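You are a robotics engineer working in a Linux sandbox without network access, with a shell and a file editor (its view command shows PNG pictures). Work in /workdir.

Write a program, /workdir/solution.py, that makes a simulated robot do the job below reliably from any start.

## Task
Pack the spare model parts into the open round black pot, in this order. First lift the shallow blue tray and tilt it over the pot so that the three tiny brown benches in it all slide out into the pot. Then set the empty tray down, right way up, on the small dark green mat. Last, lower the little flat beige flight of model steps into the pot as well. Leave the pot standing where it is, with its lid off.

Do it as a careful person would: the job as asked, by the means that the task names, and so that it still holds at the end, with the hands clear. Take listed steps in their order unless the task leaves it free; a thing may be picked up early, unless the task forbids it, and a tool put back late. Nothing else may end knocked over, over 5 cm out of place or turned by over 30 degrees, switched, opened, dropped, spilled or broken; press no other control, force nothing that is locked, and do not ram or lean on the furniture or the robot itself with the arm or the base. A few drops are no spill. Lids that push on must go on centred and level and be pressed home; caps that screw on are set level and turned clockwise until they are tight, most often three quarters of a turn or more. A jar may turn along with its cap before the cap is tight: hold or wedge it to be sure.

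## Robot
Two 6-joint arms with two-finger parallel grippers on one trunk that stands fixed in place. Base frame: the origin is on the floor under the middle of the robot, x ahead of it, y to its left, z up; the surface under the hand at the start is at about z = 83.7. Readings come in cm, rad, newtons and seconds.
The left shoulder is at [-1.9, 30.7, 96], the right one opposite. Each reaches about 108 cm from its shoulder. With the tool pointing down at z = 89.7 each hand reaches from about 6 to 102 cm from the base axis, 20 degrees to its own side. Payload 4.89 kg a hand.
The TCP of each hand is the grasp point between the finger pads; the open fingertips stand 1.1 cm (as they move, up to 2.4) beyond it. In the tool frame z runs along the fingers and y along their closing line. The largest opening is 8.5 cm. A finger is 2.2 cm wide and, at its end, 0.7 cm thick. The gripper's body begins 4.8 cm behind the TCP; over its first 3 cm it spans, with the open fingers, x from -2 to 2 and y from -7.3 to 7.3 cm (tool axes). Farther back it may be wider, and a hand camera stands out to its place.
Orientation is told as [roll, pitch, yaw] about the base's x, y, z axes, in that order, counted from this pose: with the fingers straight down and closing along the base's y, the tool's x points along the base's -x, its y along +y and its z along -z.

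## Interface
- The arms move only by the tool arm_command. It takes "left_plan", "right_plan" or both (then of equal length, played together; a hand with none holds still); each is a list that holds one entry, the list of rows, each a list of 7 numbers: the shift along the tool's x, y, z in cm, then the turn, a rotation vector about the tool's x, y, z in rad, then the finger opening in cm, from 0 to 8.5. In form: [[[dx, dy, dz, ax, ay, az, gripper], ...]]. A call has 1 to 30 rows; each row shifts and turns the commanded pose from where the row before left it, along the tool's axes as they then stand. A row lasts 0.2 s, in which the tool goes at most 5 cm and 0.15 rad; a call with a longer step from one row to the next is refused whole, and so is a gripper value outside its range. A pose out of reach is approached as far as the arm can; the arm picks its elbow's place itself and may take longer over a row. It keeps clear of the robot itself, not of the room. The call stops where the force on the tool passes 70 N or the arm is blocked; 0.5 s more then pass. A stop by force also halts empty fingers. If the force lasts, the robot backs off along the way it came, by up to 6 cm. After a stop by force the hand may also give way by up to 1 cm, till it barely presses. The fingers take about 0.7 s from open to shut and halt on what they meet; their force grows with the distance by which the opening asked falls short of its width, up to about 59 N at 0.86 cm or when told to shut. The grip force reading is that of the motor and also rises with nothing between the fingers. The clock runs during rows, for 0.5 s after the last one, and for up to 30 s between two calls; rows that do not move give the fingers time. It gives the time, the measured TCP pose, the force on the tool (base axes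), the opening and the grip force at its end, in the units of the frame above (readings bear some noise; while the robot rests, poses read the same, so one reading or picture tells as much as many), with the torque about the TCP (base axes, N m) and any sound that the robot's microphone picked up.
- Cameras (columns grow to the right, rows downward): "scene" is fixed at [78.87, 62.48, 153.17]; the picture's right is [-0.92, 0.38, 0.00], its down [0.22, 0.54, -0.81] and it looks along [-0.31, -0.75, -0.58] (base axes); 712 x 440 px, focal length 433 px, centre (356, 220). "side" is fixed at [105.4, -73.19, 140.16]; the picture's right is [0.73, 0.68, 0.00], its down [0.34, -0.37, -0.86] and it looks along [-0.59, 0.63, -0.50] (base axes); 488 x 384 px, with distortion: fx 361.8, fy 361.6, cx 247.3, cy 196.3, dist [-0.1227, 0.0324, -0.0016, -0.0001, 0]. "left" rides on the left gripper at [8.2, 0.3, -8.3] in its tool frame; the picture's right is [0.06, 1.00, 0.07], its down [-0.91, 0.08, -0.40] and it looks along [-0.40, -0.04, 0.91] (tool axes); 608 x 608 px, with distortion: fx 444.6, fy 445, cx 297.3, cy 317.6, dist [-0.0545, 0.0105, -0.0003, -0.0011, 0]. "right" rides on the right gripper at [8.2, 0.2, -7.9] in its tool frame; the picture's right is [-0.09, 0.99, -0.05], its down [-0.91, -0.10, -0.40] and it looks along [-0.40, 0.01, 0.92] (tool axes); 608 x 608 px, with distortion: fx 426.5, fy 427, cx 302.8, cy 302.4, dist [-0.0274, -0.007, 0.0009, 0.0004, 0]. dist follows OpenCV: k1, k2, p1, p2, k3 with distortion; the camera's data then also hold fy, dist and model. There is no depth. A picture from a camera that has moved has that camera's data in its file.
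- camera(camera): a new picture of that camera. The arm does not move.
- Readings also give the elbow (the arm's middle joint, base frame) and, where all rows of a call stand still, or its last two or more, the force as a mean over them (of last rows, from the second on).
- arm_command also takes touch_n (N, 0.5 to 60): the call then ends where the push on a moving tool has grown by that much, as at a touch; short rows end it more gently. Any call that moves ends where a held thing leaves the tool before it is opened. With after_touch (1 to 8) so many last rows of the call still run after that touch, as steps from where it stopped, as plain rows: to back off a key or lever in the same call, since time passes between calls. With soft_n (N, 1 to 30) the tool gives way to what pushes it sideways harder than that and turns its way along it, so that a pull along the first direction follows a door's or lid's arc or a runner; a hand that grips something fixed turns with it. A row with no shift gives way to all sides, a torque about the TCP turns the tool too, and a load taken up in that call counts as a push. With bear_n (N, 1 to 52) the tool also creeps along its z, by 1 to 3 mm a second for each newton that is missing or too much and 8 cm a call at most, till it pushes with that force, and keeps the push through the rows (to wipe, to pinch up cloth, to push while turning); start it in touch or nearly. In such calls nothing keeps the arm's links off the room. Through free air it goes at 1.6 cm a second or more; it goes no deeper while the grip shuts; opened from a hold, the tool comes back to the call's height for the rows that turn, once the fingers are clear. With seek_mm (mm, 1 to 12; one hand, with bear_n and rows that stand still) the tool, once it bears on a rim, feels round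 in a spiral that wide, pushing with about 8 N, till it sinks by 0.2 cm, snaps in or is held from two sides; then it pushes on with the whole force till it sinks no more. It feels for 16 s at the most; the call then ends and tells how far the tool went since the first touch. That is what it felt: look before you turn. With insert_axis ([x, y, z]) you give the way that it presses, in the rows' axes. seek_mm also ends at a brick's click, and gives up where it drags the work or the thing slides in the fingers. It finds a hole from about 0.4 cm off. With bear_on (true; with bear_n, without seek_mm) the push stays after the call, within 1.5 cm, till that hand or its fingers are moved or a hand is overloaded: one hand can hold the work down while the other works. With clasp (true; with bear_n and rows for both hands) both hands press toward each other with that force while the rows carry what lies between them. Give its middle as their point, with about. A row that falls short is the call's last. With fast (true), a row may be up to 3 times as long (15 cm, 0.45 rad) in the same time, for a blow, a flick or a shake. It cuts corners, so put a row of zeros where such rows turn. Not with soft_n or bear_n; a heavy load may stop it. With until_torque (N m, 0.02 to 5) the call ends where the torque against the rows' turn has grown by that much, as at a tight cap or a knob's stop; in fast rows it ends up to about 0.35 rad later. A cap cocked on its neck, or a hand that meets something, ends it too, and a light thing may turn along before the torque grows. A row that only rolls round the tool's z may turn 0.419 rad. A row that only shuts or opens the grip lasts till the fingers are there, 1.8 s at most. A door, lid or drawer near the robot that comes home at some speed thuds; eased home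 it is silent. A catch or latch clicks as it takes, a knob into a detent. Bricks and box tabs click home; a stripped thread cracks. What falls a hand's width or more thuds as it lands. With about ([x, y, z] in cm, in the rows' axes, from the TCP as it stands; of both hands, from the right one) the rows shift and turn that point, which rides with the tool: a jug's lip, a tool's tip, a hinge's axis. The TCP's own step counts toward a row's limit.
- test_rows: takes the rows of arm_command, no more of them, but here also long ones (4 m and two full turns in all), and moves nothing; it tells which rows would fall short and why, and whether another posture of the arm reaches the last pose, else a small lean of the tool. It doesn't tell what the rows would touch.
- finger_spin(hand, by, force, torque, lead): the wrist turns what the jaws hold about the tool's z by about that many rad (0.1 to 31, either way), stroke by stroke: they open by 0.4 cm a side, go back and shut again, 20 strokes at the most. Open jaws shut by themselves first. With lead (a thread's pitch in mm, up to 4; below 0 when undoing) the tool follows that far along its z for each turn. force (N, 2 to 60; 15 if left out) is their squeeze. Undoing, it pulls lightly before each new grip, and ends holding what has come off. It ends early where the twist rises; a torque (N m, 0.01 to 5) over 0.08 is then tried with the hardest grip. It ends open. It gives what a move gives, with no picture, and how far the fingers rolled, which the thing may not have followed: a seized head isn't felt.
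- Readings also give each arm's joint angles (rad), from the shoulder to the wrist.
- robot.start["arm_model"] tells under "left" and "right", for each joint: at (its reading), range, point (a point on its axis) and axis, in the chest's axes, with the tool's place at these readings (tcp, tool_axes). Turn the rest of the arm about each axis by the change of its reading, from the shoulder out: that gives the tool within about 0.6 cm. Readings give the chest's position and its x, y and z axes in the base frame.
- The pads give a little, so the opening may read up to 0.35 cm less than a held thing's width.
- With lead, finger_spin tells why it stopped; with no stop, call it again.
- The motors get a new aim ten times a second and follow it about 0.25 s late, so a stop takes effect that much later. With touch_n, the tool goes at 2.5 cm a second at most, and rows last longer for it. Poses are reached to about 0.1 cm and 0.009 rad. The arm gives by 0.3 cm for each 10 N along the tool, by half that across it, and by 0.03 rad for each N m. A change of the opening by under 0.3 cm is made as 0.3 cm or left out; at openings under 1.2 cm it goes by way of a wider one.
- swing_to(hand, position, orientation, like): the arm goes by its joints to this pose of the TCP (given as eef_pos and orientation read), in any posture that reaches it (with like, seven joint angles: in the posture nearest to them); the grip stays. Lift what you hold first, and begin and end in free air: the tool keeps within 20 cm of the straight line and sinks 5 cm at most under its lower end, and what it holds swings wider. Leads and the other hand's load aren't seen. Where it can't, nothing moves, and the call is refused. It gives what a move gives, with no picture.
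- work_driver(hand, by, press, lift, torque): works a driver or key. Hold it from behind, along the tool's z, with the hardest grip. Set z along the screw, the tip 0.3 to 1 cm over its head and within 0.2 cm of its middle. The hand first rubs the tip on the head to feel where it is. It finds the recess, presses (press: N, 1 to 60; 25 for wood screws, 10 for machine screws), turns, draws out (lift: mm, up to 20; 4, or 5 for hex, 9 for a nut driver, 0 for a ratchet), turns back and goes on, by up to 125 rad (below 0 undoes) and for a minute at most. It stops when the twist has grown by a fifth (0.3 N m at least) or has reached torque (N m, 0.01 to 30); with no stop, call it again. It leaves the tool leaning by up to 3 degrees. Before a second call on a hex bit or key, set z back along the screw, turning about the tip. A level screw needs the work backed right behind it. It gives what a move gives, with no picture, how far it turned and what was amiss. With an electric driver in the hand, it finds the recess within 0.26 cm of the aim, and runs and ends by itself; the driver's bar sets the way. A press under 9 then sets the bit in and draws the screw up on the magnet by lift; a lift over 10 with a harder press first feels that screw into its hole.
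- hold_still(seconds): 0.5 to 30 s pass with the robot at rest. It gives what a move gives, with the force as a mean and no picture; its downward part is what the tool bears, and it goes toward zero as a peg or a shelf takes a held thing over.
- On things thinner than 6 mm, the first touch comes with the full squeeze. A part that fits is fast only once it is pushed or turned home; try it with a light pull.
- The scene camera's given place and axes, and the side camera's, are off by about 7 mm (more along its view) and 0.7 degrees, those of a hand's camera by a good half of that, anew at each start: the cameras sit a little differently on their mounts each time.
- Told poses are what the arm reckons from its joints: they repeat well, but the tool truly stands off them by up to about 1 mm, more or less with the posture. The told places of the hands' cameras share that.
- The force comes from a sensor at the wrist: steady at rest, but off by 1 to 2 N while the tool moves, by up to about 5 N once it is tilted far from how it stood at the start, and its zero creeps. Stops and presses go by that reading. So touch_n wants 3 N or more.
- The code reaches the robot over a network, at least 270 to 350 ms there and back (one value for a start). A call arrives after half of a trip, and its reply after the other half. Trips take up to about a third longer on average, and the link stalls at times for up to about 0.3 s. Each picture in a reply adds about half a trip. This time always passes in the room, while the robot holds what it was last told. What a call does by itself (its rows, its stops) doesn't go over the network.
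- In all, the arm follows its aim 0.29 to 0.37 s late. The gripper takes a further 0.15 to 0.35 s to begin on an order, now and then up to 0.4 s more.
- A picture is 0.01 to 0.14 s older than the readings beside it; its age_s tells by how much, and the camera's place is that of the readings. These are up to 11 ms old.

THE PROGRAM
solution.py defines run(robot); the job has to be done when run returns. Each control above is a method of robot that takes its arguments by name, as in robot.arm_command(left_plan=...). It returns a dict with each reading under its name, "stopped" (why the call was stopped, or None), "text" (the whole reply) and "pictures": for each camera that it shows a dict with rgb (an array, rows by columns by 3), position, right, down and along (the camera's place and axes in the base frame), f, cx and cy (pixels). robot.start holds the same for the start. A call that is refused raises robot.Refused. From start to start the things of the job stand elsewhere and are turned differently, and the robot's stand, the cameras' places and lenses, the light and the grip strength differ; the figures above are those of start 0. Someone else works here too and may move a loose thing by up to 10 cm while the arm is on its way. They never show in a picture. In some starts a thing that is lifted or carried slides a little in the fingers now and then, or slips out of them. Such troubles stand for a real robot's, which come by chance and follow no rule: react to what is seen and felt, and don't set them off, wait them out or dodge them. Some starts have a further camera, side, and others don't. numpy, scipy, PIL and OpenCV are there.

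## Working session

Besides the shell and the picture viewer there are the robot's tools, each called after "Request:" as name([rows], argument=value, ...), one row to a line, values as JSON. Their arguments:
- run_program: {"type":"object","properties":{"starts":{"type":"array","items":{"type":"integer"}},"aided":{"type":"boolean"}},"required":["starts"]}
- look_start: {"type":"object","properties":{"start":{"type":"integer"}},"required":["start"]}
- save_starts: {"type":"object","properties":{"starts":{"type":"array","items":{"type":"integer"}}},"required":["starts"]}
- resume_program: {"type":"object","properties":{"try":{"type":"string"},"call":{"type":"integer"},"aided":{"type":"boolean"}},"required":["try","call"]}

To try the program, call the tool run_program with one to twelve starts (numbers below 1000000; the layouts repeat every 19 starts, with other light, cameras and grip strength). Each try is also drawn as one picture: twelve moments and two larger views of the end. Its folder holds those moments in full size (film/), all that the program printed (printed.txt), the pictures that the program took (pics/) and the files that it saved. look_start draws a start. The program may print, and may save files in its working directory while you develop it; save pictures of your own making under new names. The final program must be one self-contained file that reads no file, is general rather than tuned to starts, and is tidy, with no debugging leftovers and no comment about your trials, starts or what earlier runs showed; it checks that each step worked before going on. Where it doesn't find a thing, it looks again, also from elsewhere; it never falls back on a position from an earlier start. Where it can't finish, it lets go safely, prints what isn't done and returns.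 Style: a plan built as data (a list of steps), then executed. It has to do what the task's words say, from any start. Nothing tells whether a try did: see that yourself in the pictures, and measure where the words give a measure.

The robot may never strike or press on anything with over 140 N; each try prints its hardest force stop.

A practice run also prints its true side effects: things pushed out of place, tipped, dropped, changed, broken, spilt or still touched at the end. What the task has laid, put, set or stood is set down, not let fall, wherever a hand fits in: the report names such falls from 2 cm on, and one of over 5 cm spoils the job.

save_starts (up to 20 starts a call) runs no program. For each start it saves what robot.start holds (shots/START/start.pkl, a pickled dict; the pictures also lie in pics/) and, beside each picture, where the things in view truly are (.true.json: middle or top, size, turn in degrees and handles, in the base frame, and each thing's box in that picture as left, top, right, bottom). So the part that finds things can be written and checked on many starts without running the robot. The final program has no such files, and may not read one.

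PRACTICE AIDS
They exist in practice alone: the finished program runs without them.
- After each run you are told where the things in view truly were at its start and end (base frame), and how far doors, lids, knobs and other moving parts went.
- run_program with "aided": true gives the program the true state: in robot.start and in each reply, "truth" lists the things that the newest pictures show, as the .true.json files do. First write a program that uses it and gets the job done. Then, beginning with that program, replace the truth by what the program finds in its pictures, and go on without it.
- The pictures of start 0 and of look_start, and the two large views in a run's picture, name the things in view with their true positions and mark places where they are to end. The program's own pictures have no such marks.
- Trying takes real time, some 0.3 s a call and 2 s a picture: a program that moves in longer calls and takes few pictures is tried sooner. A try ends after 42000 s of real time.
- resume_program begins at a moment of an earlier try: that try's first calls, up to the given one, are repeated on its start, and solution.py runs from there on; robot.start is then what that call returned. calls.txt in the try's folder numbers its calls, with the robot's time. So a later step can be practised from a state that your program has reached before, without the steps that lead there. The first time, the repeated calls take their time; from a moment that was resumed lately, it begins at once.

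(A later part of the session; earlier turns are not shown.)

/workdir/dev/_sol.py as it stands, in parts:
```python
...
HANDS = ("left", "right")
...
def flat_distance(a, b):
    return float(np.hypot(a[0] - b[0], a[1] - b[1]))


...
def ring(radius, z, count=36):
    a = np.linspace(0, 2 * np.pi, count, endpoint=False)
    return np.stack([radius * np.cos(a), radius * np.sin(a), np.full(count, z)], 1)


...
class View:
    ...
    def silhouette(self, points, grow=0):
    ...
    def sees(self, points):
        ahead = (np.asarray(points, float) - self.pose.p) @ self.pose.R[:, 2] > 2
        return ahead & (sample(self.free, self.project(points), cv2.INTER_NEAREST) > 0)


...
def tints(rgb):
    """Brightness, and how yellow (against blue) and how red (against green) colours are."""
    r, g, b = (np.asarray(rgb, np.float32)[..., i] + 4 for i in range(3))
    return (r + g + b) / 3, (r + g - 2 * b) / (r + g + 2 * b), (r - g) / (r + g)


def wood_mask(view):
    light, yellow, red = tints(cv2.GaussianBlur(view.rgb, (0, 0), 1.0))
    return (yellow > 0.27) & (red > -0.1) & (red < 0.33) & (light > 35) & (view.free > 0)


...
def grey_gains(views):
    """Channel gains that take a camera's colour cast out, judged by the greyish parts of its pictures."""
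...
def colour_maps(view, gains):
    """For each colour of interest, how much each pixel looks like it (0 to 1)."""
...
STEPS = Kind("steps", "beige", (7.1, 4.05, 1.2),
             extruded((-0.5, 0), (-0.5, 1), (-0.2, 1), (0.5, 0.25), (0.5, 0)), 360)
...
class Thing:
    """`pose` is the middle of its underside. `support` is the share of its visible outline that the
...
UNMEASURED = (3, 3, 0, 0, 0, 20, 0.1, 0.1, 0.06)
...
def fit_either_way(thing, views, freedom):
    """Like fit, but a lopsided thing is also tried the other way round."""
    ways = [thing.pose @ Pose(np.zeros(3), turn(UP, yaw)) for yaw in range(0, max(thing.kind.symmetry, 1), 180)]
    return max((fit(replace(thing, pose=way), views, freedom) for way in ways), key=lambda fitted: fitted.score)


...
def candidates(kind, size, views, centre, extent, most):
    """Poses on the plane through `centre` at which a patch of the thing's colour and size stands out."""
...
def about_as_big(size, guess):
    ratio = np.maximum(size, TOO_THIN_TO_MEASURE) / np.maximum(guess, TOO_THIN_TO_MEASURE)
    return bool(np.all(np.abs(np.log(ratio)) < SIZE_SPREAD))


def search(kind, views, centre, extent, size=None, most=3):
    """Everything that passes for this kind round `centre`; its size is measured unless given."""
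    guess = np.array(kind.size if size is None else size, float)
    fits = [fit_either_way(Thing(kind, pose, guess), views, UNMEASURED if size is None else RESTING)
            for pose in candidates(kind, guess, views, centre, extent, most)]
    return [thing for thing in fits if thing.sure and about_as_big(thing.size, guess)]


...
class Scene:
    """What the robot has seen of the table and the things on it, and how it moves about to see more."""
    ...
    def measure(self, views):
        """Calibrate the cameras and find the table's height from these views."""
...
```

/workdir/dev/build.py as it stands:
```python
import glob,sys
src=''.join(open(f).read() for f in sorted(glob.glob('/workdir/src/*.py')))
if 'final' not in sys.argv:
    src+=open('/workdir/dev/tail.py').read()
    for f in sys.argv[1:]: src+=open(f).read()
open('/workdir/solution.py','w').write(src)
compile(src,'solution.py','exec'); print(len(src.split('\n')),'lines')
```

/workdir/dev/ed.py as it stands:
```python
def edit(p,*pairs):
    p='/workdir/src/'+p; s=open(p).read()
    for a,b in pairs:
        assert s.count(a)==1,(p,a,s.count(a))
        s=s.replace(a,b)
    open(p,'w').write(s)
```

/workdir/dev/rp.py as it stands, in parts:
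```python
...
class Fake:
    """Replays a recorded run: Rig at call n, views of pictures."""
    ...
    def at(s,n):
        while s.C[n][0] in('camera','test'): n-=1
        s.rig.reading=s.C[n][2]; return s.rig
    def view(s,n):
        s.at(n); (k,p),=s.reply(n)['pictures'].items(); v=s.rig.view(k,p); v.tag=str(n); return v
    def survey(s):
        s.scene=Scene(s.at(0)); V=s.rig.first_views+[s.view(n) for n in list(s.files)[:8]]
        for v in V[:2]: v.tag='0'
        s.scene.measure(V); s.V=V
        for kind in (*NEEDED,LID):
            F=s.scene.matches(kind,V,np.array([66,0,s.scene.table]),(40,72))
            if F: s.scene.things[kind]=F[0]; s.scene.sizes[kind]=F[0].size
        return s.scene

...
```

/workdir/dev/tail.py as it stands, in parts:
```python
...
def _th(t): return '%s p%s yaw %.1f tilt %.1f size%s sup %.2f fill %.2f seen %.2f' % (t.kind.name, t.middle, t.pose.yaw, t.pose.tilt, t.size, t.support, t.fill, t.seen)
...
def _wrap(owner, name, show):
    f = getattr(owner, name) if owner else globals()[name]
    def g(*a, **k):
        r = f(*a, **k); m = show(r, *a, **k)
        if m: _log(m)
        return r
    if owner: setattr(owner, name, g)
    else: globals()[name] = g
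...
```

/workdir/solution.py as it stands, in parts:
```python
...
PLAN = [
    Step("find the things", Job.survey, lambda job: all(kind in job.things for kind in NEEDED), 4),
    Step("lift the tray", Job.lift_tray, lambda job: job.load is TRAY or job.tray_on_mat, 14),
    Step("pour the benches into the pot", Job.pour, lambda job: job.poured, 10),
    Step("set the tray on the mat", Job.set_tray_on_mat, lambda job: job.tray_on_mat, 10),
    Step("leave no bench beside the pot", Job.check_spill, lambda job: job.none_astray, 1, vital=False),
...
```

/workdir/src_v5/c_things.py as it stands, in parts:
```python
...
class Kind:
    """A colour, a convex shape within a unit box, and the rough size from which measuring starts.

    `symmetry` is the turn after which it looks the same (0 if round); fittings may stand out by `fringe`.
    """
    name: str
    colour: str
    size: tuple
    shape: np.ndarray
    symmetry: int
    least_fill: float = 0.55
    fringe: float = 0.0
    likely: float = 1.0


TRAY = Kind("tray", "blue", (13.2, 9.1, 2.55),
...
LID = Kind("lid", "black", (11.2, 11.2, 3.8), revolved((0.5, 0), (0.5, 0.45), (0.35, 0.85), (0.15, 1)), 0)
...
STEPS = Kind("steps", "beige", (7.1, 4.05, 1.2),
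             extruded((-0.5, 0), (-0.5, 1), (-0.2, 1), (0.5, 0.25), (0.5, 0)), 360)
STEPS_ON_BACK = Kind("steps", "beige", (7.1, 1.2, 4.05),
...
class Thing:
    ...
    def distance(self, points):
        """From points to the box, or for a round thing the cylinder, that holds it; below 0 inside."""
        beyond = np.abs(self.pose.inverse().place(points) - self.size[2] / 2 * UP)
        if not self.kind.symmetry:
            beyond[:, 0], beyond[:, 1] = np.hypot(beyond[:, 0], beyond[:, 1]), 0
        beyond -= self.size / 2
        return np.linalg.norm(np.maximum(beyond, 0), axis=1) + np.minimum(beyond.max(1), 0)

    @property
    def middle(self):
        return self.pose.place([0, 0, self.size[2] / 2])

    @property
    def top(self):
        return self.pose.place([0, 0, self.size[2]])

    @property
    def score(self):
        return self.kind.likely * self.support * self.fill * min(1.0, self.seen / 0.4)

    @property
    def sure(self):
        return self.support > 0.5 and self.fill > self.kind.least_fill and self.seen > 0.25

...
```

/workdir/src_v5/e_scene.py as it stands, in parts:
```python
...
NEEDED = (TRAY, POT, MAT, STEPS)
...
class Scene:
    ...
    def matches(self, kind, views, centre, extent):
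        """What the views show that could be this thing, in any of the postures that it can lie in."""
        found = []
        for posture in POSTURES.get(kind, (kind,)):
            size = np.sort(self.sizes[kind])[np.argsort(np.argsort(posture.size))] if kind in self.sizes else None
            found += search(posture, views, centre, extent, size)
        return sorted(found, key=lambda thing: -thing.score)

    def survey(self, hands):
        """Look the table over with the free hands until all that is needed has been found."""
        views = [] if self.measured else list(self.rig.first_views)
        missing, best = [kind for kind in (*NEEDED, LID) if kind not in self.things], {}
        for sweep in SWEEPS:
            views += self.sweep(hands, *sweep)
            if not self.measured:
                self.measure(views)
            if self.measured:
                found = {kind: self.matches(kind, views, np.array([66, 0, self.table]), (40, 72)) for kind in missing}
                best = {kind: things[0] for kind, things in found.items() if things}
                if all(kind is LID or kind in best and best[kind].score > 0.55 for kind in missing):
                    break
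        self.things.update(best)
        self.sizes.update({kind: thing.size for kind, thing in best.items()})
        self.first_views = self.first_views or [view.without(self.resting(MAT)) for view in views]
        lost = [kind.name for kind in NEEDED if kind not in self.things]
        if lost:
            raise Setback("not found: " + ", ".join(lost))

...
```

```bash
cd /workdir/dev && cat > t_false3.py <<'E'
from rp import *
import sys,gc
runs=[r for p in sys.argv[1:] for r in sorted(glob.glob('/workdir/runs/'+p+'_*')) if os.path.exists(r+'/calls.pkl')]
for run in runs:
    f=Fake(run); sc=f.survey()
    print(run[-11:],' '.join('%s %.2f n%.1f'%(k.name,t.score,t.seen) for k,t in sc.things.items()),flush=True)
    del f,sc; gc.collect()
E
(timeout 560 python3 t_false3.py 013 017 022 > fa.txt 2>&1 & timeout 560 python3 t_false3.py 029 037 038 > fb.txt 2>&1; wait); cat fa.txt fb.txt | cut -c1-210
```

```text
013_start22 tray 0.84 n7.1 pot 0.80 n7.1 mat 0.66 n6.9 steps 0.85 n5.8 lid 0.90 n4.8
013_start23 tray 0.88 n6.5 pot 0.80 n5.6 mat 0.73 n7.3 steps 0.93 n4.2 lid 0.89 n4.4
013_start24 tray 0.90 n6.8 pot 0.87 n5.9 mat 0.79 n7.5 steps 0.90 n5.0 lid 0.93 n3.9
013_start25 tray 0.90 n6.6 pot 0.75 n5.3 mat 0.61 n8.0 steps 0.93 n4.0 lid 0.89 n5.0
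013_start26 tray 0.91 n7.0 pot 0.82 n5.4 mat 0.82 n7.0 steps 0.94 n6.0 lid 0.90 n2.4
013_start28 tray 0.88 n7.9 pot 0.80 n6.2 mat 0.80 n8.4 steps 0.89 n7.2 lid 0.92 n3.5
013_start29 tray 0.88 n6.2 pot 0.91 n5.7 mat 0.82 n6.0 steps 0.93 n6.0 lid 0.88 n3.6
013_start30 tray 0.85 n8.1 pot 0.92 n6.6 mat 0.84 n6.8 steps 0.88 n5.9 lid 0.94 n4.9
017_start31 tray 0.88 n7.3 pot 0.83 n6.0 mat 0.78 n6.9 steps 0.84 n8.9 lid 0.91 n2.9
017_start32 tray 0.90 n7.8 pot 0.92 n6.0 mat 0.89 n6.0 steps 0.88 n5.0 lid 0.93 n3.3
017_start33 tray 0.89 n8.4 pot 0.86 n6.2 mat 0.83 n7.2 steps 0.95 n8.3 lid 0.83 n5.3
017_start34 tray 0.87 n7.1 pot 0.79 n5.4 mat 0.83 n5.7 steps 0.97 n2.6 lid 0.84 n5.0
017_start35 tray 0.89 n8.4 pot 0.83 n5.7 mat 0.84 n7.5 steps 0.83 n9.9 lid 0.93 n5.0
017_start36 tray 0.90 n7.3 pot 0.90 n6.3 mat 0.79 n8.0 steps 0.91 n5.0 lid 0.94 n5.7
017_start37 tray 0.86 n7.7 pot 0.95 n5.9 mat 0.83 n6.6 steps 0.95 n8.6 lid 0.95 n4.7
017_start38 tray 0.88 n5.9 pot 0.86 n4.8 mat 0.76 n4.8 steps 0.93 n5.1 lid 0.96 n1.5
022_start40 tray 0.87 n8.8 pot 0.73 n5.4 mat 0.73 n8.8 steps 0.97 n5.0 lid 0.91 n5.1
022_start41 tray 0.85 n7.6 pot 0.92 n6.0 mat 0.87 n7.4 steps 0.93 n6.1 lid 0.92 n5.3
022_start42 tray 0.90 n8.2 pot 0.74 n5.9 mat 0.82 n8.2 steps 0.91 n5.1 lid 0.86 n5.4
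022_start43 tray 0.89 n7.5 pot 0.74 n5.5 mat 0.82 n7.3 steps 0.87 n5.0 lid 0.89 n3.6
022_start44 tray 0.91 n6.6 pot 0.84 n6.2 mat 0.70 n8.2 steps 0.94 n3.4 lid 0.90 n5.2
022_start45 tray 0.89 n5.4 pot 0.86 n4.7 mat 0.69 n5.7 steps 0.91 n5.1 lid 0.93 n1.0
022_start46 tray 0.90 n6.4 pot 0.77 n3.7 mat 0.69 n7.0 steps 0.93 n5.0 lid 0.89 n1.0
022_start47 tray 0.88 n5.4 pot 0.91 n5.4 mat 0.74 n6.5 steps 0.88 n6.0 lid 0.94 n2.4
022_start48 tray 0.90 n7.5 pot 0.93 n5.9 mat 0.80 n6.9 steps 0.86 n7.2 lid 0.88 n5.0
022_start49 tray 0.86 n8.2 pot 0.93 n6.5 mat 0.83 n6.9 steps 0.92 n5.5 lid 0.91 n4.7
022_start50 tray 0.89 n6.5 pot 0.83 n5.7 mat 0.84 n6.6 steps 0.83 n6.1 lid 0.92 n2.6
022_start51 tray 0.90 n8.3 pot 0.88 n5.8 mat 0.83 n7.3 steps 0.93 n5.0 lid 0.89 n4.3
029_start52 tray 0.90 n8.5 pot 0.85 n6.0 mat 0.85 n7.9 steps 0.93 n7.8 lid 0.84 n5.5
029_start53 tray 0.89 n8.2 pot 0.84 n6.4 mat 0.78 n8.3 steps 0.89 n4.0 lid 0.89 n5.5
029_start54 tray 0.91 n6.1 pot 0.69 n4.7 mat 0.84 n5.5 steps 0.87 n8.0 lid 0.87 n4.4
029_start55 tray 0.90 n7.5 pot 0.90 n5.8 mat 0.77 n8.3 steps 0.97 n5.0 lid 0.94 n5.2
029_start56 tray 0.85 n7.6 pot 0.82 n6.0 mat 0.80 n6.2 steps 0.91 n7.2 lid 0.90 n4.8
029_start57 tray 0.90 n6.8 pot 0.87 n5.9 mat 0.87 n6.6 steps 0.95 n5.1 lid 0.90 n2.4
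029_start58 tray 0.91 n7.6 pot 0.85 n5.1 mat 0.85 n7.2 steps 0.96 n4.5 lid 0.88 n5.6
029_start59 tray 0.91 n7.8 pot 0.70 n5.5 mat 0.78 n8.4 steps 0.98 n3.4 lid 0.92 n4.7
029_start61 tray 0.90 n6.0 pot 0.84 n5.7 mat 0.70 n7.2 steps 0.76 n4.2 lid 0.93 n4.5
029_start62 tray 0.90 n7.8 pot 0.83 n5.4 mat 0.86 n7.7 steps 0.94 n5.2 lid 0.91 n3.1
029_start63 tray 0.90 n7.9 pot 0.84 n6.2 mat 0.86 n8.4 steps 0.96 n4.7 lid 0.90 n5.1
029_start64 tray 0.91 n6.2 pot 0.88 n5.5 mat 0.82 n6.9 steps 0.87 n5.0 lid 0.94 n1.6
037_start66 tray 0.90 n6.9 pot 0.90 n5.9 mat 0.79 n7.5 steps 0.91 n6.2 lid 0.91 n4.3
038_start67 tray 0.89 n7.2 pot 0.93 n6.2 mat 0.83 n7.4 steps 0.87 n6.0 lid 0.87 n5.3
038_start68 tray 0.89 n8.4 pot 0.95 n6.6 mat 0.77 n6.5 steps 0.96 n5.3 lid 0.94 n4.8
038_start69 tray 0.89 n7.3 pot 0.81 n6.0 mat 0.83 n7.6 steps 0.78 n8.1 lid 0.93 n2.4
038_start70 tray 0.86 n7.0 pot 0.93 n5.9 mat 0.81 n5.3 steps 0.94 n5.0 lid 0.92 n3.3
038_start71 tray 0.89 n7.2 pot 0.92 n6.0 mat 0.84 n8.0 steps 0.91 n5.4 lid 0.95 n5.0
038_start72 tray 0.91 n8.8 pot 0.86 n6.0 mat 0.82 n7.6 lid 0.90 n5.7
038_start73 tray 0.90 n9.2 pot 0.82 n6.0 mat 0.82 n7.3 steps 0.86 n9.7 lid 0.94 n5.6
038_start76 tray 0.88 n6.7 pot 0.72 n5.7 mat 0.88 n6.8 steps 0.91 n5.5 lid 0.93 n1.5
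038_start80 tray 0.90 n7.1 pot 0.83 n5.8 mat 0.85 n7.2 steps 0.93 n5.6 lid 0.92 n4.7
038_start83 tray 0.91 n5.6 pot 0.81 n4.8 mat 0.76 n5.8 steps 0.87 n5.0 lid 0.91 n1.2
038_start84 tray 0.91 n6.5 pot 0.79 n3.2 mat 0.76 n6.7 steps 0.95 n5.0 lid 0.71 n1.6
038_start85 tray 0.90 n6.8 pot 0.89 n6.1 mat 0.65 n7.1 steps 0.85 n8.5 lid 0.89 n3.8
```

```bash
cd /workdir/dev && cat > t_rank.py <<'E'
from rp import *
import sys,gc,re
runs=[r for p in sys.argv[1:] for r in sorted(glob.glob('/workdir/runs/'+p+'_*')) if os.path.exists(r+'/calls.pkl')]
for run in runs:
    f=Fake(run); sc=Scene(f.at(0)); V=f.rig.first_views+[f.view(n) for n in list(f.files)[:8]]; sc.measure(V)
    m=re.search(r'\n  steps p\[([^\]]*)\]',open(run+'/log.txt').read())
    if m:
        p=np.array(m.group(1).split(),float); g=np.array(STEPS.size); t0=time.process_time()
        C=candidates(STEPS,g,V,np.array([66,0,sc.table]),(40,72),8)
        F=[fit_either_way(Thing(STEPS,c,g),V,UNMEASURED) for c in C]
        print(run[-11:],'%.1fs'%(time.process_time()-t0),' '.join(('*' if flat_distance(t.middle,p)<2.5 else '')+('%.2f'%(t.score*min(1,t.seen/2.5)) if t.sure and about_as_big(t.size,g) else '-') for t in F),[(t.size.round(2),round(t.score,2)) for t in F if flat_distance(t.middle,p)<2.5 and not (t.sure and about_as_big(t.size,g))] or '',flush=True)
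    del f,sc,V; gc.collect()
E
(timeout 570 python3 t_rank.py 013 017 022 > fa.txt 2>&1 & timeout 570 python3 t_rank.py 029 037 038 > fb.txt 2>&1; wait); cat fa.txt fb.txt | cut -c1-210
```

```text
013_start22 1.2s *0.85 0.25 - - - - - - 
013_start23 1.3s *0.93 - - - - - - - 
013_start24 1.3s *0.90 - - - - - - - 
013_start25 1.3s *0.93 - - - - - - - 
013_start26 1.5s *0.94 - - - - - - - 
013_start28 1.4s *0.89 - - - - - - 0.49 
013_start29 1.5s *0.93 - - - - - - - 
013_start30 1.4s *0.88 0.31 - - - - - - 
017_start31 1.4s *0.84 - - - - - - - 
017_start32 1.1s *0.88 0.14 - - - - - - 
017_start33 1.1s *0.95 0.23 - - - 0.60 - 0.23 
017_start35 1.3s *0.83 0.23 - - - - - - 
017_start36 1.3s *0.91 0.47 - - - - 0.43 - 
017_start37 1.5s *0.95 - - - - - - - 
017_start38 1.1s *0.93 - - - - - - - 
022_start40 1.3s *0.97 - - 0.60 0.50 - - - 
022_start41 1.4s *0.93 - - - - - - - 
022_start42 1.4s *0.91 0.50 0.26 - - - - - 
022_start43 1.2s *0.87 - - - - - - - 
022_start44 1.3s *0.94 - - - - - - - 
022_start45 1.2s *0.91 - - - - - - - 
022_start46 1.2s *0.93 - - - - - - - 
022_start47 1.2s *0.88 - - - - - - - 
022_start48 1.2s *0.86 - 0.20 - - - - - 
022_start49 1.7s *0.92 - - - - - 0.41 - 
022_start50 1.6s *0.83 - - - - - - - 
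022_start51 1.3s *0.93 0.12 - - - - - - 
029_start52 1.2s *0.93 0.23 - - - - - - 
029_start53 1.2s *0.89 - 0.59 - - - - - 
029_start54 1.3s *0.87 0.22 - - - - - - 
029_start55 1.2s *0.97 - 0.16 - - - 0.46 - 
029_start56 1.3s *0.91 - - 0.58 - - - 0.35 
029_start57 1.2s *0.95 - - - - - - - 
029_start58 1.2s *0.96 0.41 - - - - - - 
029_start59 1.3s *0.98 0.27 - - - - 0.34 - 
029_start61 1.3s *0.76 - - - - - - - 
029_start62 1.2s *0.94 - - - - - - - 
029_start63 1.5s *0.96 - - - - - - - 
029_start64 1.3s *0.87 - - - - - - - 
037_start66 1.3s *0.91 - - - - - - - 
038_start67 1.1s *0.87 - - - - - - - 
038_start68 1.3s *0.96 - - 0.57 0.54 - - - 
038_start69 1.3s *0.78 - - - - 0.34 0.23 - 
038_start70 1.1s *0.94 0.18 - - - - - - 
038_start71 1.2s *0.91 - - - - - - - 
038_start72 1.0s *- - - - - - - - [(array([6.79, 4.11, 0.63]), np.float64(0.93))]
038_start73 1.4s *0.86 - - - 0.55 - - - 
038_start76 1.3s *0.91 - - - - - - - 
038_start80 1.0s *0.93 - - 0.18 - - - - 
038_start83 1.3s *0.87 - - 0.49 - - - - 
038_start84 1.4s *0.95 - - - - - - - 
038_start85 1.4s *0.85 - 0.12 - - - - - 
```

```bash
cd /workdir/dev && python3 - <<'E'
from ed import edit
edit('c_things.py',
('''    `symmetry` is the turn after which it looks the same (0 if round); fittings may stand out by `fringe`.
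''','''    `symmetry` is the turn after which it looks the same (0 if round); fittings may stand out by `fringe`.
    Look-alikes, such as scraps of card for the steps, may score up to `doubtful`.
'''),
('''    likely: float = 1.0
''','''    likely: float = 1.0
    doubtful: float = 0.55
'''),
('''(0.5, 0.25), (0.5, 0)), 360)''','''(0.5, 0.25), (0.5, 0)), 360, doubtful=0.7)'''),
('''    @property
    def sure(self):
''','''    @property
    def credit(self):
        """The score, as far as several views bear it out."""
        return self.score * min(1.0, self.seen / 2.5)

    @property
    def sure(self):
'''))
edit('e_scene.py',
('''        """Look the table over with the free hands until all that is needed has been found."""
''','''        """Look the table over with the free hands until all that is needed has been found.

        A doubtful match will do only for a thing not seen before, since one that was lost may be off the table.
        """
'''),
('''        missing, best = [kind for kind in (*NEEDED, LID) if kind not in self.things], {}
''','''        missing, best, certain = [kind for kind in (*NEEDED, LID) if kind not in self.things], {}, []
'''),
('''                best = {kind: things[0] for kind, things in found.items() if things}
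                if all(kind is LID or kind in best and best[kind].score > 0.55 for kind in missing):
                    break
''','''                best = {kind: max(things, key=lambda thing: thing.credit) for kind, things in found.items() if things}
                certain = [kind for kind, thing in best.items() if thing.credit > thing.kind.doubtful]
                if all(kind is LID or kind in certain for kind in missing):
                    break
        best = {kind: thing for kind, thing in best.items() if kind in certain or kind not in self.sizes}
'''),
('''        return sorted(found, key=lambda thing: -thing.score)
''','''        return found
'''))
E
sed -i 's/if F: s.scene.things\[kind\]=F\[0\]/F.sort(key=lambda t:-t.credit)\n            if F: s.scene.things[kind]=F[0]/' rp.py
cd .. && python3 dev/build.py final && awk 'length>120' solution.py; grep -n 'matches(' solution.py; sed -n '/def survey(self, hands)/,/def unhidden/p' solution.py; md5sum solution.py
```

```text
1623 lines
942:    def matches(self, kind, views, centre, extent):
962:                found = {kind: self.matches(kind, views, np.array([66, 0, self.table]), (40, 72)) for kind in missing}
993:            best = max([best, *self.matches(kind, views, centre, (22, 22))], key=lambda thing: thing.sure * thing.score)
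    def survey(self, hands):
        """Look the table over with the free hands until all that is needed has been found.

        A doubtful match will do only for a thing not seen before, since one that was lost may be off the table.
        """
        views = [] if self.measured else list(self.rig.first_views)
        missing, best, certain = [kind for kind in (*NEEDED, LID) if kind not in self.things], {}, []
        for sweep in SWEEPS:
            views += self.sweep(hands, *sweep)
            if not self.measured:
                self.measure(views)
            if self.measured:
                found = {kind: self.matches(kind, views, np.array([66, 0, self.table]), (40, 72)) for kind in missing}
                best = {kind: max(things, key=lambda thing: thing.credit) for kind, things in found.items() if things}
                certain = [kind for kind, thing in best.items() if thing.credit > thing.kind.doubtful]
                if all(kind is LID or kind in certain for kind in missing):
                    break
        best = {kind: thing for kind, thing in best.items() if kind in certain or kind not in self.sizes}
        self.things.update(best)
        self.sizes.update({kind: thing.size for kind, thing in best.items()})
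        self.first_views = self.first_views or [view.without(self.resting(MAT)) for view in views]
        lost = [kind.name for kind in NEEDED if kind not in self.things]
        if lost:
            raise Setback("not found: " + ", ".join(lost))

    def unhidden(self, kind, views):
e2209ff6f1c93e14eafa068ee4104a6a  solution.py
```

Request:
run_program(starts=[99])

```text
start 99: the program ran to its end; ended at 287 s after 161 calls; force stops 0; side effects: none; picture: runs/043_start99/film.png
truly, at the start (base frame, cm): parts tray middle [57.3, 1.7, 85.6], turned -84.0 degrees; airbrush cleaning pot middle [60.0, -22.3, 87.8], turned 136.0 degrees; model waiting bench middle [55.8, 1.5, 85.3], turned -84.0 degrees; model waiting bench middle [58.8, 1.9, 85.3], turned -84.0 degrees; model waiting bench middle [57.3, 1.7, 85.3], turned -84.0 degrees; small craft mat middle [80.4, -3.6, 84.6], turned -84.0 degrees; model entrance steps middle [45.0, 19.3, 84.9], turned -152.0 degrees; cleaning pot lid middle [64.9, -42.9, 89.0], turned -84.0 degrees
truly, at the end (base frame, cm): parts tray middle [80.2, -4.2, 86.0], turned -84.0 degrees; airbrush cleaning pot middle [59.9, -22.3, 87.8], turned 136.0 degrees; model waiting bench middle [55.1, -21.2, 85.1], turned -127.0 degrees; model waiting bench middle [59.0, -23.2, 85.1], turned -47.0 degrees; model waiting bench middle [57.7, -27.9, 84.9], turned 169.0 degrees; small craft mat middle [80.4, -3.6, 84.5], turned -84.0 degrees; model entrance steps middle [57.9, -23.9, 85.9], turned 141.0 degrees; cleaning pot lid middle [64.9, -42.9, 89.0], turned -84.0 degrees
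truly, parts that move: magnifier turns from -5 (shut) to 95 (open) degrees: -0.2 at the start, -0.4 to -0.2 on the way, -0.4 at the end; magnifier wing nut turns from -180 (shut) to 90 (open) degrees: 0 at the start, 0 to 0 on the way, 0 at the end; spare-clamp wing nut turns from -180 (shut) to 90 (open) degrees: 0 at the start, 0 to 0 on the way, 0 at the end; spare clamp pin turns from -50 (shut) to 50 (open) degrees: -0 at the start, -0 to -0 on the way, -0 at the end; stand cross bar turns from -60 (shut) to 60 (open) degrees: 0 at the start, 0 to 0 on the way, 0 at the end; clip arm turns from -60 (shut) to 60 (open) degrees: -0 at the start, -0 to -0 on the way, -0 at the end; clip wing nut turns from -180 (shut) to 90 (open) degrees: 0 at the start, 0 to 0 on the way, 0 at the end; bar wing nut turns from -180 (shut) to 90 (open) degrees: 0 at the start, 0 to 0 on the way, 0 at the end
done
```

```bash
cd /workdir && cp solution.py dev/final_v6.py && cp -r src src_v6 && cat > dev/x_sv.py <<'E'

del PLAN[1:-1]
_wrap(Scene, 'matches', lambda r, s, kind, views, *a: kind is STEPS and ' matches %d views\n   ' % len(views) + '\n   '.join('credit %.2f ' % t.credit + _th(t) for t in r))
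object.__setattr__(STEPS, 'doubtful', 2.0)
E
python3 dev/build.py dev/x_sv.py
```

```text
1689 lines
```

Request:
run_program(starts=[99,58,72], aided=true)

```text
start 99: the program ran to its end; ended at 115 s after 66 calls; force stops 0; side effects: none; picture: runs/044_start99/film.png
truly, at the start (base frame, cm): parts tray middle [57.3, 1.7, 85.6], turned -84.0 degrees; airbrush cleaning pot middle [60.0, -22.3, 87.8], turned 136.0 degrees; model waiting bench middle [55.8, 1.5, 85.3], turned -84.0 degrees; model waiting bench middle [58.8, 1.9, 85.3], turned -84.0 degrees; model waiting bench middle [57.3, 1.7, 85.3], turned -84.0 degrees; small craft mat middle [80.4, -3.6, 84.6], turned -84.0 degrees; model entrance steps middle [45.0, 19.3, 84.9], turned -152.0 degrees; cleaning pot lid middle [64.9, -42.9, 89.0], turned -84.0 degrees
truly, at the end (base frame, cm): parts tray middle [57.3, 1.7, 85.6], turned -84.0 degrees; airbrush cleaning pot middle [60.0, -22.3, 87.8], turned 136.0 degrees; model waiting bench middle [55.8, 1.5, 85.3], turned -84.0 degrees; model waiting bench middle [58.8, 1.9, 85.3], turned -84.0 degrees; model waiting bench middle [57.3, 1.7, 85.3], turned -84.0 degrees; small craft mat middle [80.4, -3.6, 84.6], turned -84.0 degrees; model entrance steps middle [45.0, 19.3, 84.9], turned -152.0 degrees; cleaning pot lid middle [64.9, -42.9, 89.0], turned -84.0 degrees
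truly, parts that move: magnifier turns from -5 (shut) to 95 (open) degrees: -0.2 at the start, -0.2 to -0.2 on the way, -0.2 at the end; magnifier wing nut turns from -180 (shut) to 90 (open) degrees: 0 at the start, 0 to 0 on the way, 0 at the end; spare-clamp wing nut turns from -180 (shut) to 90 (open) degrees: 0 at the start, 0 to 0 on the way, 0 at the end; spare clamp pin turns from -50 (shut) to 50 (open) degrees: -0 at the start, -0 to -0 on the way, -0 at the end; stand cross bar turns from -60 (shut) to 60 (open) degrees: 0 at the start, 0 to 0 on the way, 0 at the end; clip arm turns from -60 (shut) to 60 (open) degrees: -0 at the start, -0 to -0 on the way, -0 at the end; clip wing nut turns from -180 (shut) to 90 (open) degrees: 0 at the start, 0 to 0 on the way, 0 at the end; bar wing nut turns from -180 (shut) to 90 (open) degrees: 0 at the start, 0 to 0 on the way, 0 at the end
done

start 58: the program ran to its end; ended at 119 s after 66 calls; force stops 0; side effects: none; picture: runs/044_start58/film.png
truly, at the start (base frame, cm): parts tray middle [62.6, 7.5, 77.2], turned -84.0 degrees; airbrush cleaning pot middle [58.8, -13.3, 79.3], turned 90.0 degrees; model waiting bench middle [61.2, 7.3, 76.9], turned -84.0 degrees; model waiting bench middle [63.9, 7.6, 76.9], turned -84.0 degrees; model waiting bench middle [62.6, 7.5, 76.9], turned -84.0 degrees; small craft mat middle [83.5, 2.7, 76.3], turned -84.0 degrees; model entrance steps middle [55.3, 35.1, 76.6], turned 175.0 degrees; cleaning pot lid middle [69.5, -32.8, 80.3], turned -84.0 degrees
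truly, at the end (base frame, cm): parts tray middle [62.6, 7.5, 77.2], turned -84.0 degrees; airbrush cleaning pot middle [58.8, -13.3, 79.3], turned 90.0 degrees; model waiting bench middle [61.2, 7.3, 76.9], turned -84.0 degrees; model waiting bench middle [63.9, 7.6, 76.9], turned -84.0 degrees; model waiting bench middle [62.6, 7.5, 76.9], turned -84.0 degrees; small craft mat middle [83.5, 2.7, 76.3], turned -84.0 degrees; model entrance steps middle [55.3, 35.1, 76.6], turned 175.0 degrees
truly, parts that move: magnifier turns from -5 (shut) to 95 (open) degrees: -0.3 at the start, -0.3 to -0.3 on the way, -0.3 at the end; magnifier wing nut turns from -180 (shut) to 90 (open) degrees: -0 at the start, -0 to -0 on the way, -0 at the end; clip arm turns from -60 (shut) to 60 (open) degrees: -0 at the start, -0 to -0 on the way, -0 at the end; clip wing nut turns from -180 (shut) to 90 (open) degrees: 0 at the start, 0 to 0 on the way, 0 at the end; crocodile clip turns from 0 (shut) to 26 (open) degrees: -0 at the start, -0 to -0 on the way, -0 at the end; stand cross bar turns from -60 (shut) to 60 (open) degrees: 0 at the start, 0 to 0 on the way, 0 at the end; spare-clamp wing nut turns from -180 (shut) to 90 (open) degrees: 0 at the start, 0 to 0 on the way, 0 at the end; bar wing nut turns from -180 (shut) to 90 (open) degrees: 0 at the start, 0 to 0 on the way, 0 at the end
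done

start 72: the program ran to its end; ended at 121 s after 66 calls; force stops 0; side effects: none; picture: runs/044_start72/film.png
truly, at the start (base frame, cm): parts tray middle [62.1, 4.3, 84.8], turned -86.0 degrees; airbrush cleaning pot middle [59.0, -22.4, 87.1], turned -72.0 degrees; model waiting bench middle [60.6, 4.2, 84.5], turned -86.0 degrees; model waiting bench middle [63.6, 4.4, 84.5], turned -86.0 degrees; model waiting bench middle [62.1, 4.3, 84.5], turned -86.0 degrees; small craft mat middle [84.8, -1.6, 83.8], turned -86.0 degrees; model entrance steps middle [58.8, 49.9, 84.1], turned 128.0 degrees; cleaning pot lid middle [68.3, -40.0, 88.2], turned -86.0 degrees
truly, at the end (base frame, cm): parts tray middle [62.1, 4.3, 84.8], turned -86.0 degrees; airbrush cleaning pot middle [59.0, -22.4, 87.1], turned -72.0 degrees; model waiting bench middle [60.6, 4.2, 84.5], turned -86.0 degrees; model waiting bench middle [63.6, 4.4, 84.5], turned -86.0 degrees; model waiting bench middle [62.1, 4.3, 84.5], turned -86.0 degrees; small craft mat middle [84.8, -1.6, 83.8], turned -86.0 degrees; model entrance steps middle [58.8, 49.9, 84.1], turned 128.0 degrees; cleaning pot lid middle [68.3, -40.0, 88.2], turned -86.0 degrees
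truly, parts that move: magnifier turns from -5 (shut) to 95 (open) degrees: -0.2 at the start, -0.2 to -0.2 on the way, -0.2 at the end; magnifier wing nut turns from -180 (shut) to 90 (open) degrees: 0 at the start, 0 to 0 on the way, 0 at the end; spare-clamp wing nut turns from -180 (shut) to 90 (open) degrees: 0 at the start, 0 to 0 on the way, 0 at the end; spare clamp pin turns from -50 (shut) to 50 (open) degrees: -0 at the start, -0 to -0 on the way, -0 at the end; stand cross bar turns from -60 (shut) to 60 (open) degrees: 0 at the start, 0 to 0 on the way, 0 at the end; clip wing nut turns from -180 (shut) to 90 (open) degrees: 0 at the start, 0 to 0 on the way, 0 at the end; clip arm turns from -60 (shut) to 60 (open) degrees: -0 at the start, -0 to -0 on the way, -0 at the end; bar wing nut turns from -180 (shut) to 90 (open) degrees: -0 at the start, -0 to -0 on the way, -0 at the end
done
```

```bash
cd /workdir && python3 dev/build.py final && for r in runs/044_*; do echo $r; grep -E 'matches|credit|table|^  [a-z]+ p' $r/log.txt | cut -c1-170; done
```

```text
1623 lines
runs/044_start58
 matches 10 views
   credit 0.97 steps p[55.28 35.11 76.63] yaw -5.6 tilt 0.0 size[6.74 3.91 1.27] sup 0.97 fill 1.00 seen 4.54
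 matches 18 views
   credit 0.95 steps p[55.29 35.11 76.6 ] yaw -5.5 tilt 0.0 size[6.75 3.88 1.22] sup 0.95 fill 1.00 seen 8.54
 matches 26 views
   credit 0.95 steps p[55.28 35.11 76.61] yaw -5.5 tilt 0.0 size[6.73 3.91 1.22] sup 0.95 fill 1.00 seen 13.55
 table 76.00
  tray p[62.59  7.48 77.19] yaw -83.7 tilt 0.0 size[12.69  8.81  2.39] sup 0.98 fill 0.91 seen 16.85
  pot p[ 56.96 -13.34  79.16] yaw 0.0 tilt 0.0 size[10.64 10.64  6.34] sup 0.95 fill 0.94 seen 13.49
  mat p[83.77  2.82 76.14] yaw -83.8 tilt 0.0 size[22.34 11.68  0.29] sup 0.87 fill 0.87 seen 14.05
  steps p[55.28 35.11 76.61] yaw -5.5 tilt 0.0 size[6.73 3.91 1.22] sup 0.95 fill 1.00 seen 13.55
  lid p[ 70.45 -32.63  77.6 ] yaw 0.0 tilt 0.0 size[10.62 10.62  3.2 ] sup 0.90 fill 0.95 seen 14.66
runs/044_start72
 matches 10 views
   credit 0.35 steps p[58.8  49.66 84.06] yaw -50.6 tilt 0.0 size[7.12 4.39 1.25] sup 0.98 fill 0.97 seen 0.93
   credit 0.28 steps p[94.76 61.24 85.07] yaw 4.7 tilt 0.0 size[8.3  1.47 3.26] sup 0.71 fill 0.57 seen 2.14
 matches 18 views
   credit 0.89 steps p[58.79 49.86 84.16] yaw -52.1 tilt 0.0 size[7.29 4.27 1.44] sup 0.89 fill 1.00 seen 5.16
 matches 26 views
   credit 0.91 steps p[58.78 49.84 84.17] yaw -52.1 tilt 0.0 size[7.27 4.31 1.45] sup 0.92 fill 0.99 seen 8.90
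 table 83.44
  tray p[62.12  4.34 84.76] yaw -85.5 tilt 0.0 size[13.85  9.59  2.63] sup 0.99 fill 0.91 seen 20.10
  pot p[ 60.98 -21.75  86.94] yaw 0.0 tilt 0.0 size[11.65 11.65  7.  ] sup 0.94 fill 0.96 seen 15.69
  mat p[85.1  -1.51 83.61] yaw -85.6 tilt 0.0 size[24.45 12.72  0.34] sup 0.88 fill 0.89 seen 15.27
  steps p[58.78 49.84 84.17] yaw -52.1 tilt 0.0 size[7.27 4.31 1.45] sup 0.92 fill 0.99 seen 8.90
  lid p[ 69.33 -39.86  85.3 ] yaw 0.0 tilt 0.0 size[11.58 11.58  3.72] sup 0.92 fill 0.94 seen 13.18
runs/044_start99
 matches 10 views
   credit 0.69 steps p[45.01 19.34 85.02] yaw 27.5 tilt 0.0 size[7.4  4.28 1.46] sup 0.94 fill 0.74 seen 4.37
 matches 18 views
   credit 0.59 steps p[44.99 19.33 84.92] yaw 27.6 tilt 0.0 size[7.46 4.3  1.27] sup 0.83 fill 0.71 seen 7.13
 matches 26 views
   credit 0.65 steps p[44.99 19.33 84.92] yaw 27.6 tilt 0.0 size[7.48 4.32 1.27] sup 0.85 fill 0.76 seen 12.92
 table 84.29
  tray p[57.27  1.71 85.62] yaw -83.9 tilt 0.0 size[14.01  9.71  2.66] sup 0.98 fill 0.92 seen 17.71
  pot p[ 58.47 -23.81  87.86] yaw 0.0 tilt 0.0 size[11.83 11.83  7.15] sup 0.92 fill 0.97 seen 14.82
  mat p[80.11 -3.59 84.45] yaw -83.8 tilt 0.0 size[24.82 11.65  0.33] sup 0.89 fill 0.73 seen 16.59
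  steps p[44.99 19.33 84.92] yaw 27.6 tilt 0.0 size[7.48 4.32 1.27] sup 0.85 fill 0.76 seen 12.92
  lid p[ 65.83 -42.85  86.21] yaw 0.0 tilt 0.0 size[11.76 11.76  3.83] sup 0.86 fill 0.97 seen 13.95
```

```bash
cd /workdir/dev && cat > t_tint.py <<'E'
from rp import *
import sys,gc,re
runs=[r for p in sys.argv[1:] for r in sorted(glob.glob('/workdir/runs/'+p+'_*')) if os.path.exists(r+'/calls.pkl')]
for run in runs:
    f=Fake(run); sc=Scene(f.at(0)); V=f.rig.first_views+[f.view(n) for n in list(f.files)[:8]]
    m=re.search(r'\n  steps p\[([^\]]*)\]',open(run+'/log.txt').read())
    if m:
        p=np.array(m.group(1).split(),float); out=[]
        for h in HANDS:
            W=[v for v in V if v.name==h]; g=grey_gains(W); T=[]
            for v in W:
                if v.sees(p[None])[0]:
                    mk=(v.silhouette(p+ring(.9,0))&v.free)>0
                    rgb=v.rgb.astype(np.float32)*g; l,y,r=tints(np.median(rgb[mk],0)); w=wood_mask(v)
                    T.append((l/np.median(tints(rgb[w])[0]),y,r,colour_maps(v,g)['beige'][mk].mean()))
            if T: T=np.array(T); out.append('%s g%s L%.2f-%.2f Y%.3f-%.3f R%.3f-%.3f b%.2f'%(h[0],g.round(2),T[:,0].min(),T[:,0].max(),T[:,1].min(),T[:,1].max(),T[:,2].min(),T[:,2].max(),T[:,3].min()))
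        print(run[-7:],' | '.join(out),flush=True)
    del f,sc,V; gc.collect()
E
(timeout 570 python3 t_tint.py 013 017 022 > fa.txt 2>&1 & timeout 570 python3 t_tint.py 029 037 038 044 > fb.txt 2>&1; wait); cat fa.txt fb.txt | cut -c1-210
```

```text
start22 l g[1.14 0.98 0.9 ] L1.52-1.64 Y0.099-0.112 R0.047-0.054 b1.00
start23 l g[1.   0.96 1.08] L1.55-1.72 Y0.053-0.071 R0.041-0.047 b0.99 | r g[0.99 0.99 1.02] L1.73-1.73 Y0.100-0.100 R0.045-0.045 b1.00
start24 l g[0.96 0.96 1.08] L1.15-1.25 Y0.087-0.103 R0.044-0.049 b1.00
start25 l g[0.96 0.99 1.06] L1.24-1.41 Y0.075-0.090 R0.040-0.046 b0.99
start26 l g[0.99 0.97 1.05] L1.29-1.41 Y0.090-0.105 R0.048-0.050 b1.00 | r g[1.03 0.97 1.01] L1.55-1.55 Y0.075-0.075 R0.037-0.037 b1.00
start28 l g[0.99 0.96 1.06] L1.34-1.51 Y0.099-0.114 R0.052-0.059 b1.00 | r g[1.   0.95 1.08] L1.52-1.52 Y0.069-0.069 R0.043-0.043 b1.00
start29 l g[0.94 0.99 1.07] L1.42-1.55 Y0.092-0.104 R0.037-0.045 b1.00 | r g[1.   0.99 1.02] L1.58-1.58 Y0.107-0.107 R0.044-0.044 b1.00
start30 l g[1.   0.96 1.05] L1.17-1.30 Y0.112-0.145 R0.035-0.043 b0.91 | r g[1.   0.96 1.05] L1.23-1.23 Y0.138-0.138 R0.039-0.039 b1.00
start31 l g[1.   0.97 1.03] L1.39-1.59 Y0.090-0.100 R0.052-0.056 b1.00 | r g[0.93 1.01 1.08] L1.49-1.60 Y0.101-0.113 R0.059-0.063 b1.00
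start32 l g[1.09 0.97 0.95] L1.20-1.30 Y0.099-0.112 R0.036-0.038 b1.00
start33 l g[1.05 0.94 1.01] L1.31-1.66 Y0.136-0.162 R0.057-0.067 b1.00 | r g[1.12 0.94 0.95] L1.70-1.82 Y0.135-0.145 R0.052-0.060 b1.00
start35 l g[0.99 0.97 1.04] L1.17-1.50 Y0.095-0.127 R0.039-0.050 b1.00 | r g[1.03 0.94 1.03] L1.36-1.39 Y0.092-0.121 R0.036-0.048 b1.00
start36 l g[0.95 1.   1.05] L1.10-1.21 Y0.122-0.158 R0.062-0.076 b1.00
start37 l g[1.02 0.99 0.99] L1.08-1.29 Y0.114-0.150 R0.040-0.057 b1.00 | r g[0.96 1.   1.04] L1.29-1.38 Y0.100-0.106 R0.046-0.051 b1.00
start38 l g[1.02 0.97 1.01] L1.40-1.50 Y0.071-0.085 R0.038-0.040 b1.00
start40 l g[1.04 0.97 1.  ] L1.32-1.40 Y0.125-0.145 R0.057-0.062 b1.00
start41 l g[0.93 1.   1.08] L1.33-1.50 Y0.076-0.087 R0.030-0.036 b1.00 | r g[1.01 1.02 0.97] L1.46-1.46 Y0.092-0.092 R0.028-0.028 b1.00
start42 l g[1.01 1.   0.99] L1.44-1.70 Y0.056-0.091 R0.028-0.039 b1.00 | r g[0.99 0.99 1.02] L1.78-1.78 Y0.090-0.090 R0.035-0.035 b1.00
start43 l g[0.99 0.97 1.03] L1.55-1.60 Y0.081-0.102 R0.045-0.048 b1.00
start44 l g[1.03 0.93 1.06] L1.27-1.46 Y0.104-0.117 R0.036-0.040 b1.00
start45 l g[1.04 0.97 1.03] L1.37-1.47 Y0.076-0.110 R0.053-0.063 b1.00
start46 l g[1.03 1.01 0.97] L1.33-1.57 Y0.134-0.169 R0.052-0.063 b1.00 | r g[1.   0.98 1.04] L1.35-1.35 Y0.142-0.142 R0.060-0.060 b1.00
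start47 l g[0.93 0.99 1.1 ] L1.19-1.36 Y0.111-0.130 R0.054-0.060 b1.00 | r g[0.97 0.99 1.07] L1.33-1.33 Y0.092-0.092 R0.055-0.055 b1.00
start48 l g[1.06 0.94 1.02] L1.25-1.42 Y0.116-0.127 R0.038-0.043 b1.00 | r g[1.02 1.   0.98] L1.37-1.44 Y0.111-0.131 R0.045-0.050 b1.00
start49 l g[1.   0.97 1.03] L1.14-1.24 Y0.137-0.167 R0.048-0.065 b1.00
start50 l g[1.05 0.95 1.  ] L1.39-1.61 Y0.133-0.150 R0.038-0.041 b1.00 | r g[1.03 0.92 1.07] L1.55-1.55 Y0.105-0.105 R0.037-0.037 b1.00
start51 l g[1.11 1.01 0.9 ] L1.39-1.54 Y0.099-0.116 R0.035-0.039 b1.00
start52 l g[1.14 0.96 0.92] L1.26-1.52 Y0.088-0.105 R0.044-0.052 b1.00 | r g[0.99 1.02 0.99] L1.57-1.59 Y0.119-0.130 R0.051-0.055 b1.00
start53 l g[1.05 0.99 0.96] L1.17-1.27 Y0.116-0.142 R0.045-0.060 b1.00
start54 l g[0.97 1.01 1.02] L1.46-1.77 Y0.085-0.106 R0.035-0.041 b1.00 | r g[1.01 0.95 1.04] L1.68-1.78 Y0.085-0.100 R0.034-0.039 b1.00
start55 l g[1.03 0.97 1.  ] L1.37-1.53 Y0.126-0.160 R0.049-0.064 b1.00
start56 l g[1.04 1.04 0.93] L1.48-1.73 Y0.141-0.173 R0.067-0.076 b1.00 | r g[1.09 0.98 0.94] L1.78-2.01 Y0.148-0.160 R0.057-0.060 b1.00
start57 l g[0.96 1.01 1.03] L1.41-1.50 Y0.083-0.091 R0.030-0.034 b1.00
start58 l g[0.97 0.99 1.04] L1.36-1.47 Y0.112-0.143 R0.040-0.044 b1.00
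start59 l g[1.05 0.95 1.03] L1.39-1.44 Y0.076-0.094 R0.036-0.045 b1.00
start61 l g[1.01 0.95 1.06] L1.12-1.19 Y0.037-0.054 R0.017-0.022 b0.86 | r g[0.98 1.01 1.02] L1.23-1.23 Y0.081-0.081 R0.031-0.031 b0.96
start62 l g[1.02 0.97 1.01] L1.50-1.57 Y0.072-0.086 R0.043-0.048 b1.00
start63 l g[0.97 0.99 1.05] L1.31-1.49 Y0.076-0.117 R0.038-0.052 b1.00
start64 l g[1.03 0.96 1.02] L1.19-1.37 Y0.096-0.105 R0.048-0.055 b1.00
start66 l g[1.02 0.93 1.08] L1.36-1.53 Y0.062-0.077 R0.041-0.048 b1.00 | r g[1.03 0.95 1.04] L1.58-1.58 Y0.113-0.113 R0.062-0.062 b1.00
start67 l g[1.05 0.95 1.01] L1.23-1.37 Y0.090-0.096 R0.047-0.050 b1.00 | r g[1.12 1.02 0.89] L1.52-1.52 Y0.128-0.128 R0.048-0.048 b1.00
start68 l g[1.01 0.96 1.03] L1.02-1.16 Y0.121-0.152 R0.049-0.058 b1.00 | r g[1.04 0.95 1.  ] L1.06-1.06 Y0.329-0.329 R0.127-0.127 b0.29
start69 l g[1.02 0.92 1.07] L1.29-1.54 Y0.093-0.111 R0.054-0.061 b1.00 | r g[1.01 0.96 1.05] L1.40-1.54 Y0.077-0.086 R0.048-0.052 b1.00
start70 l g[1.01 1.   0.99] L1.41-1.57 Y0.099-0.122 R0.034-0.043 b1.00
start71 l g[0.93 1.   1.08] L1.09-1.29 Y0.091-0.106 R0.039-0.048 b1.00
start72 l g[1.04 0.94 1.03] L1.38-1.38 Y0.121-0.121 R0.056-0.056 b1.00
start73 l g[1.08 0.96 0.96] L1.44-1.55 Y0.118-0.152 R0.046-0.061 b1.00 | r g[1.02 1.02 0.96] L1.46-1.56 Y0.096-0.118 R0.046-0.056 b1.00
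start76 l g[1.03 0.98 0.99] L1.31-1.38 Y0.120-0.150 R0.028-0.034 b1.00 | r g[1.11 0.96 0.97] L1.32-1.32 Y0.087-0.087 R0.024-0.024 b1.00
start80 l g[1.   0.96 1.05] L1.32-1.51 Y0.077-0.106 R0.036-0.046 b1.00 | r g[0.98 0.96 1.06] L1.47-1.66 Y0.108-0.128 R0.031-0.034 b1.00
start83 l g[1.06 0.96 0.98] L1.39-1.56 Y0.093-0.104 R0.049-0.053 b1.00
start84 l g[1.01 0.95 1.03] L1.28-1.50 Y0.134-0.178 R0.061-0.074 b1.00 | r g[1.07 0.94 1.  ] L1.33-1.33 Y0.180-0.180 R0.061-0.061 b1.00
start85 l g[1.01 0.95 1.06] L1.16-1.29 Y0.066-0.084 R0.033-0.036 b1.00 | r g[1.   1.03 0.98] L1.39-1.42 Y0.083-0.091 R0.036-0.042 b1.00
start58 l g[0.97 0.99 1.04] L1.35-1.46 Y0.115-0.146 R0.040-0.046 b1.00
start72 l g[1.04 0.94 1.03] L1.39-1.39 Y0.119-0.119 R0.059-0.059 b1.00
start99 l g[1.04 0.92 1.06] L1.28-1.34 Y0.027-0.035 R0.019-0.027 b0.60 | r g[1.02 1.   0.98] L1.35-1.35 Y0.070-0.070 R0.038-0.038 b1.00
```

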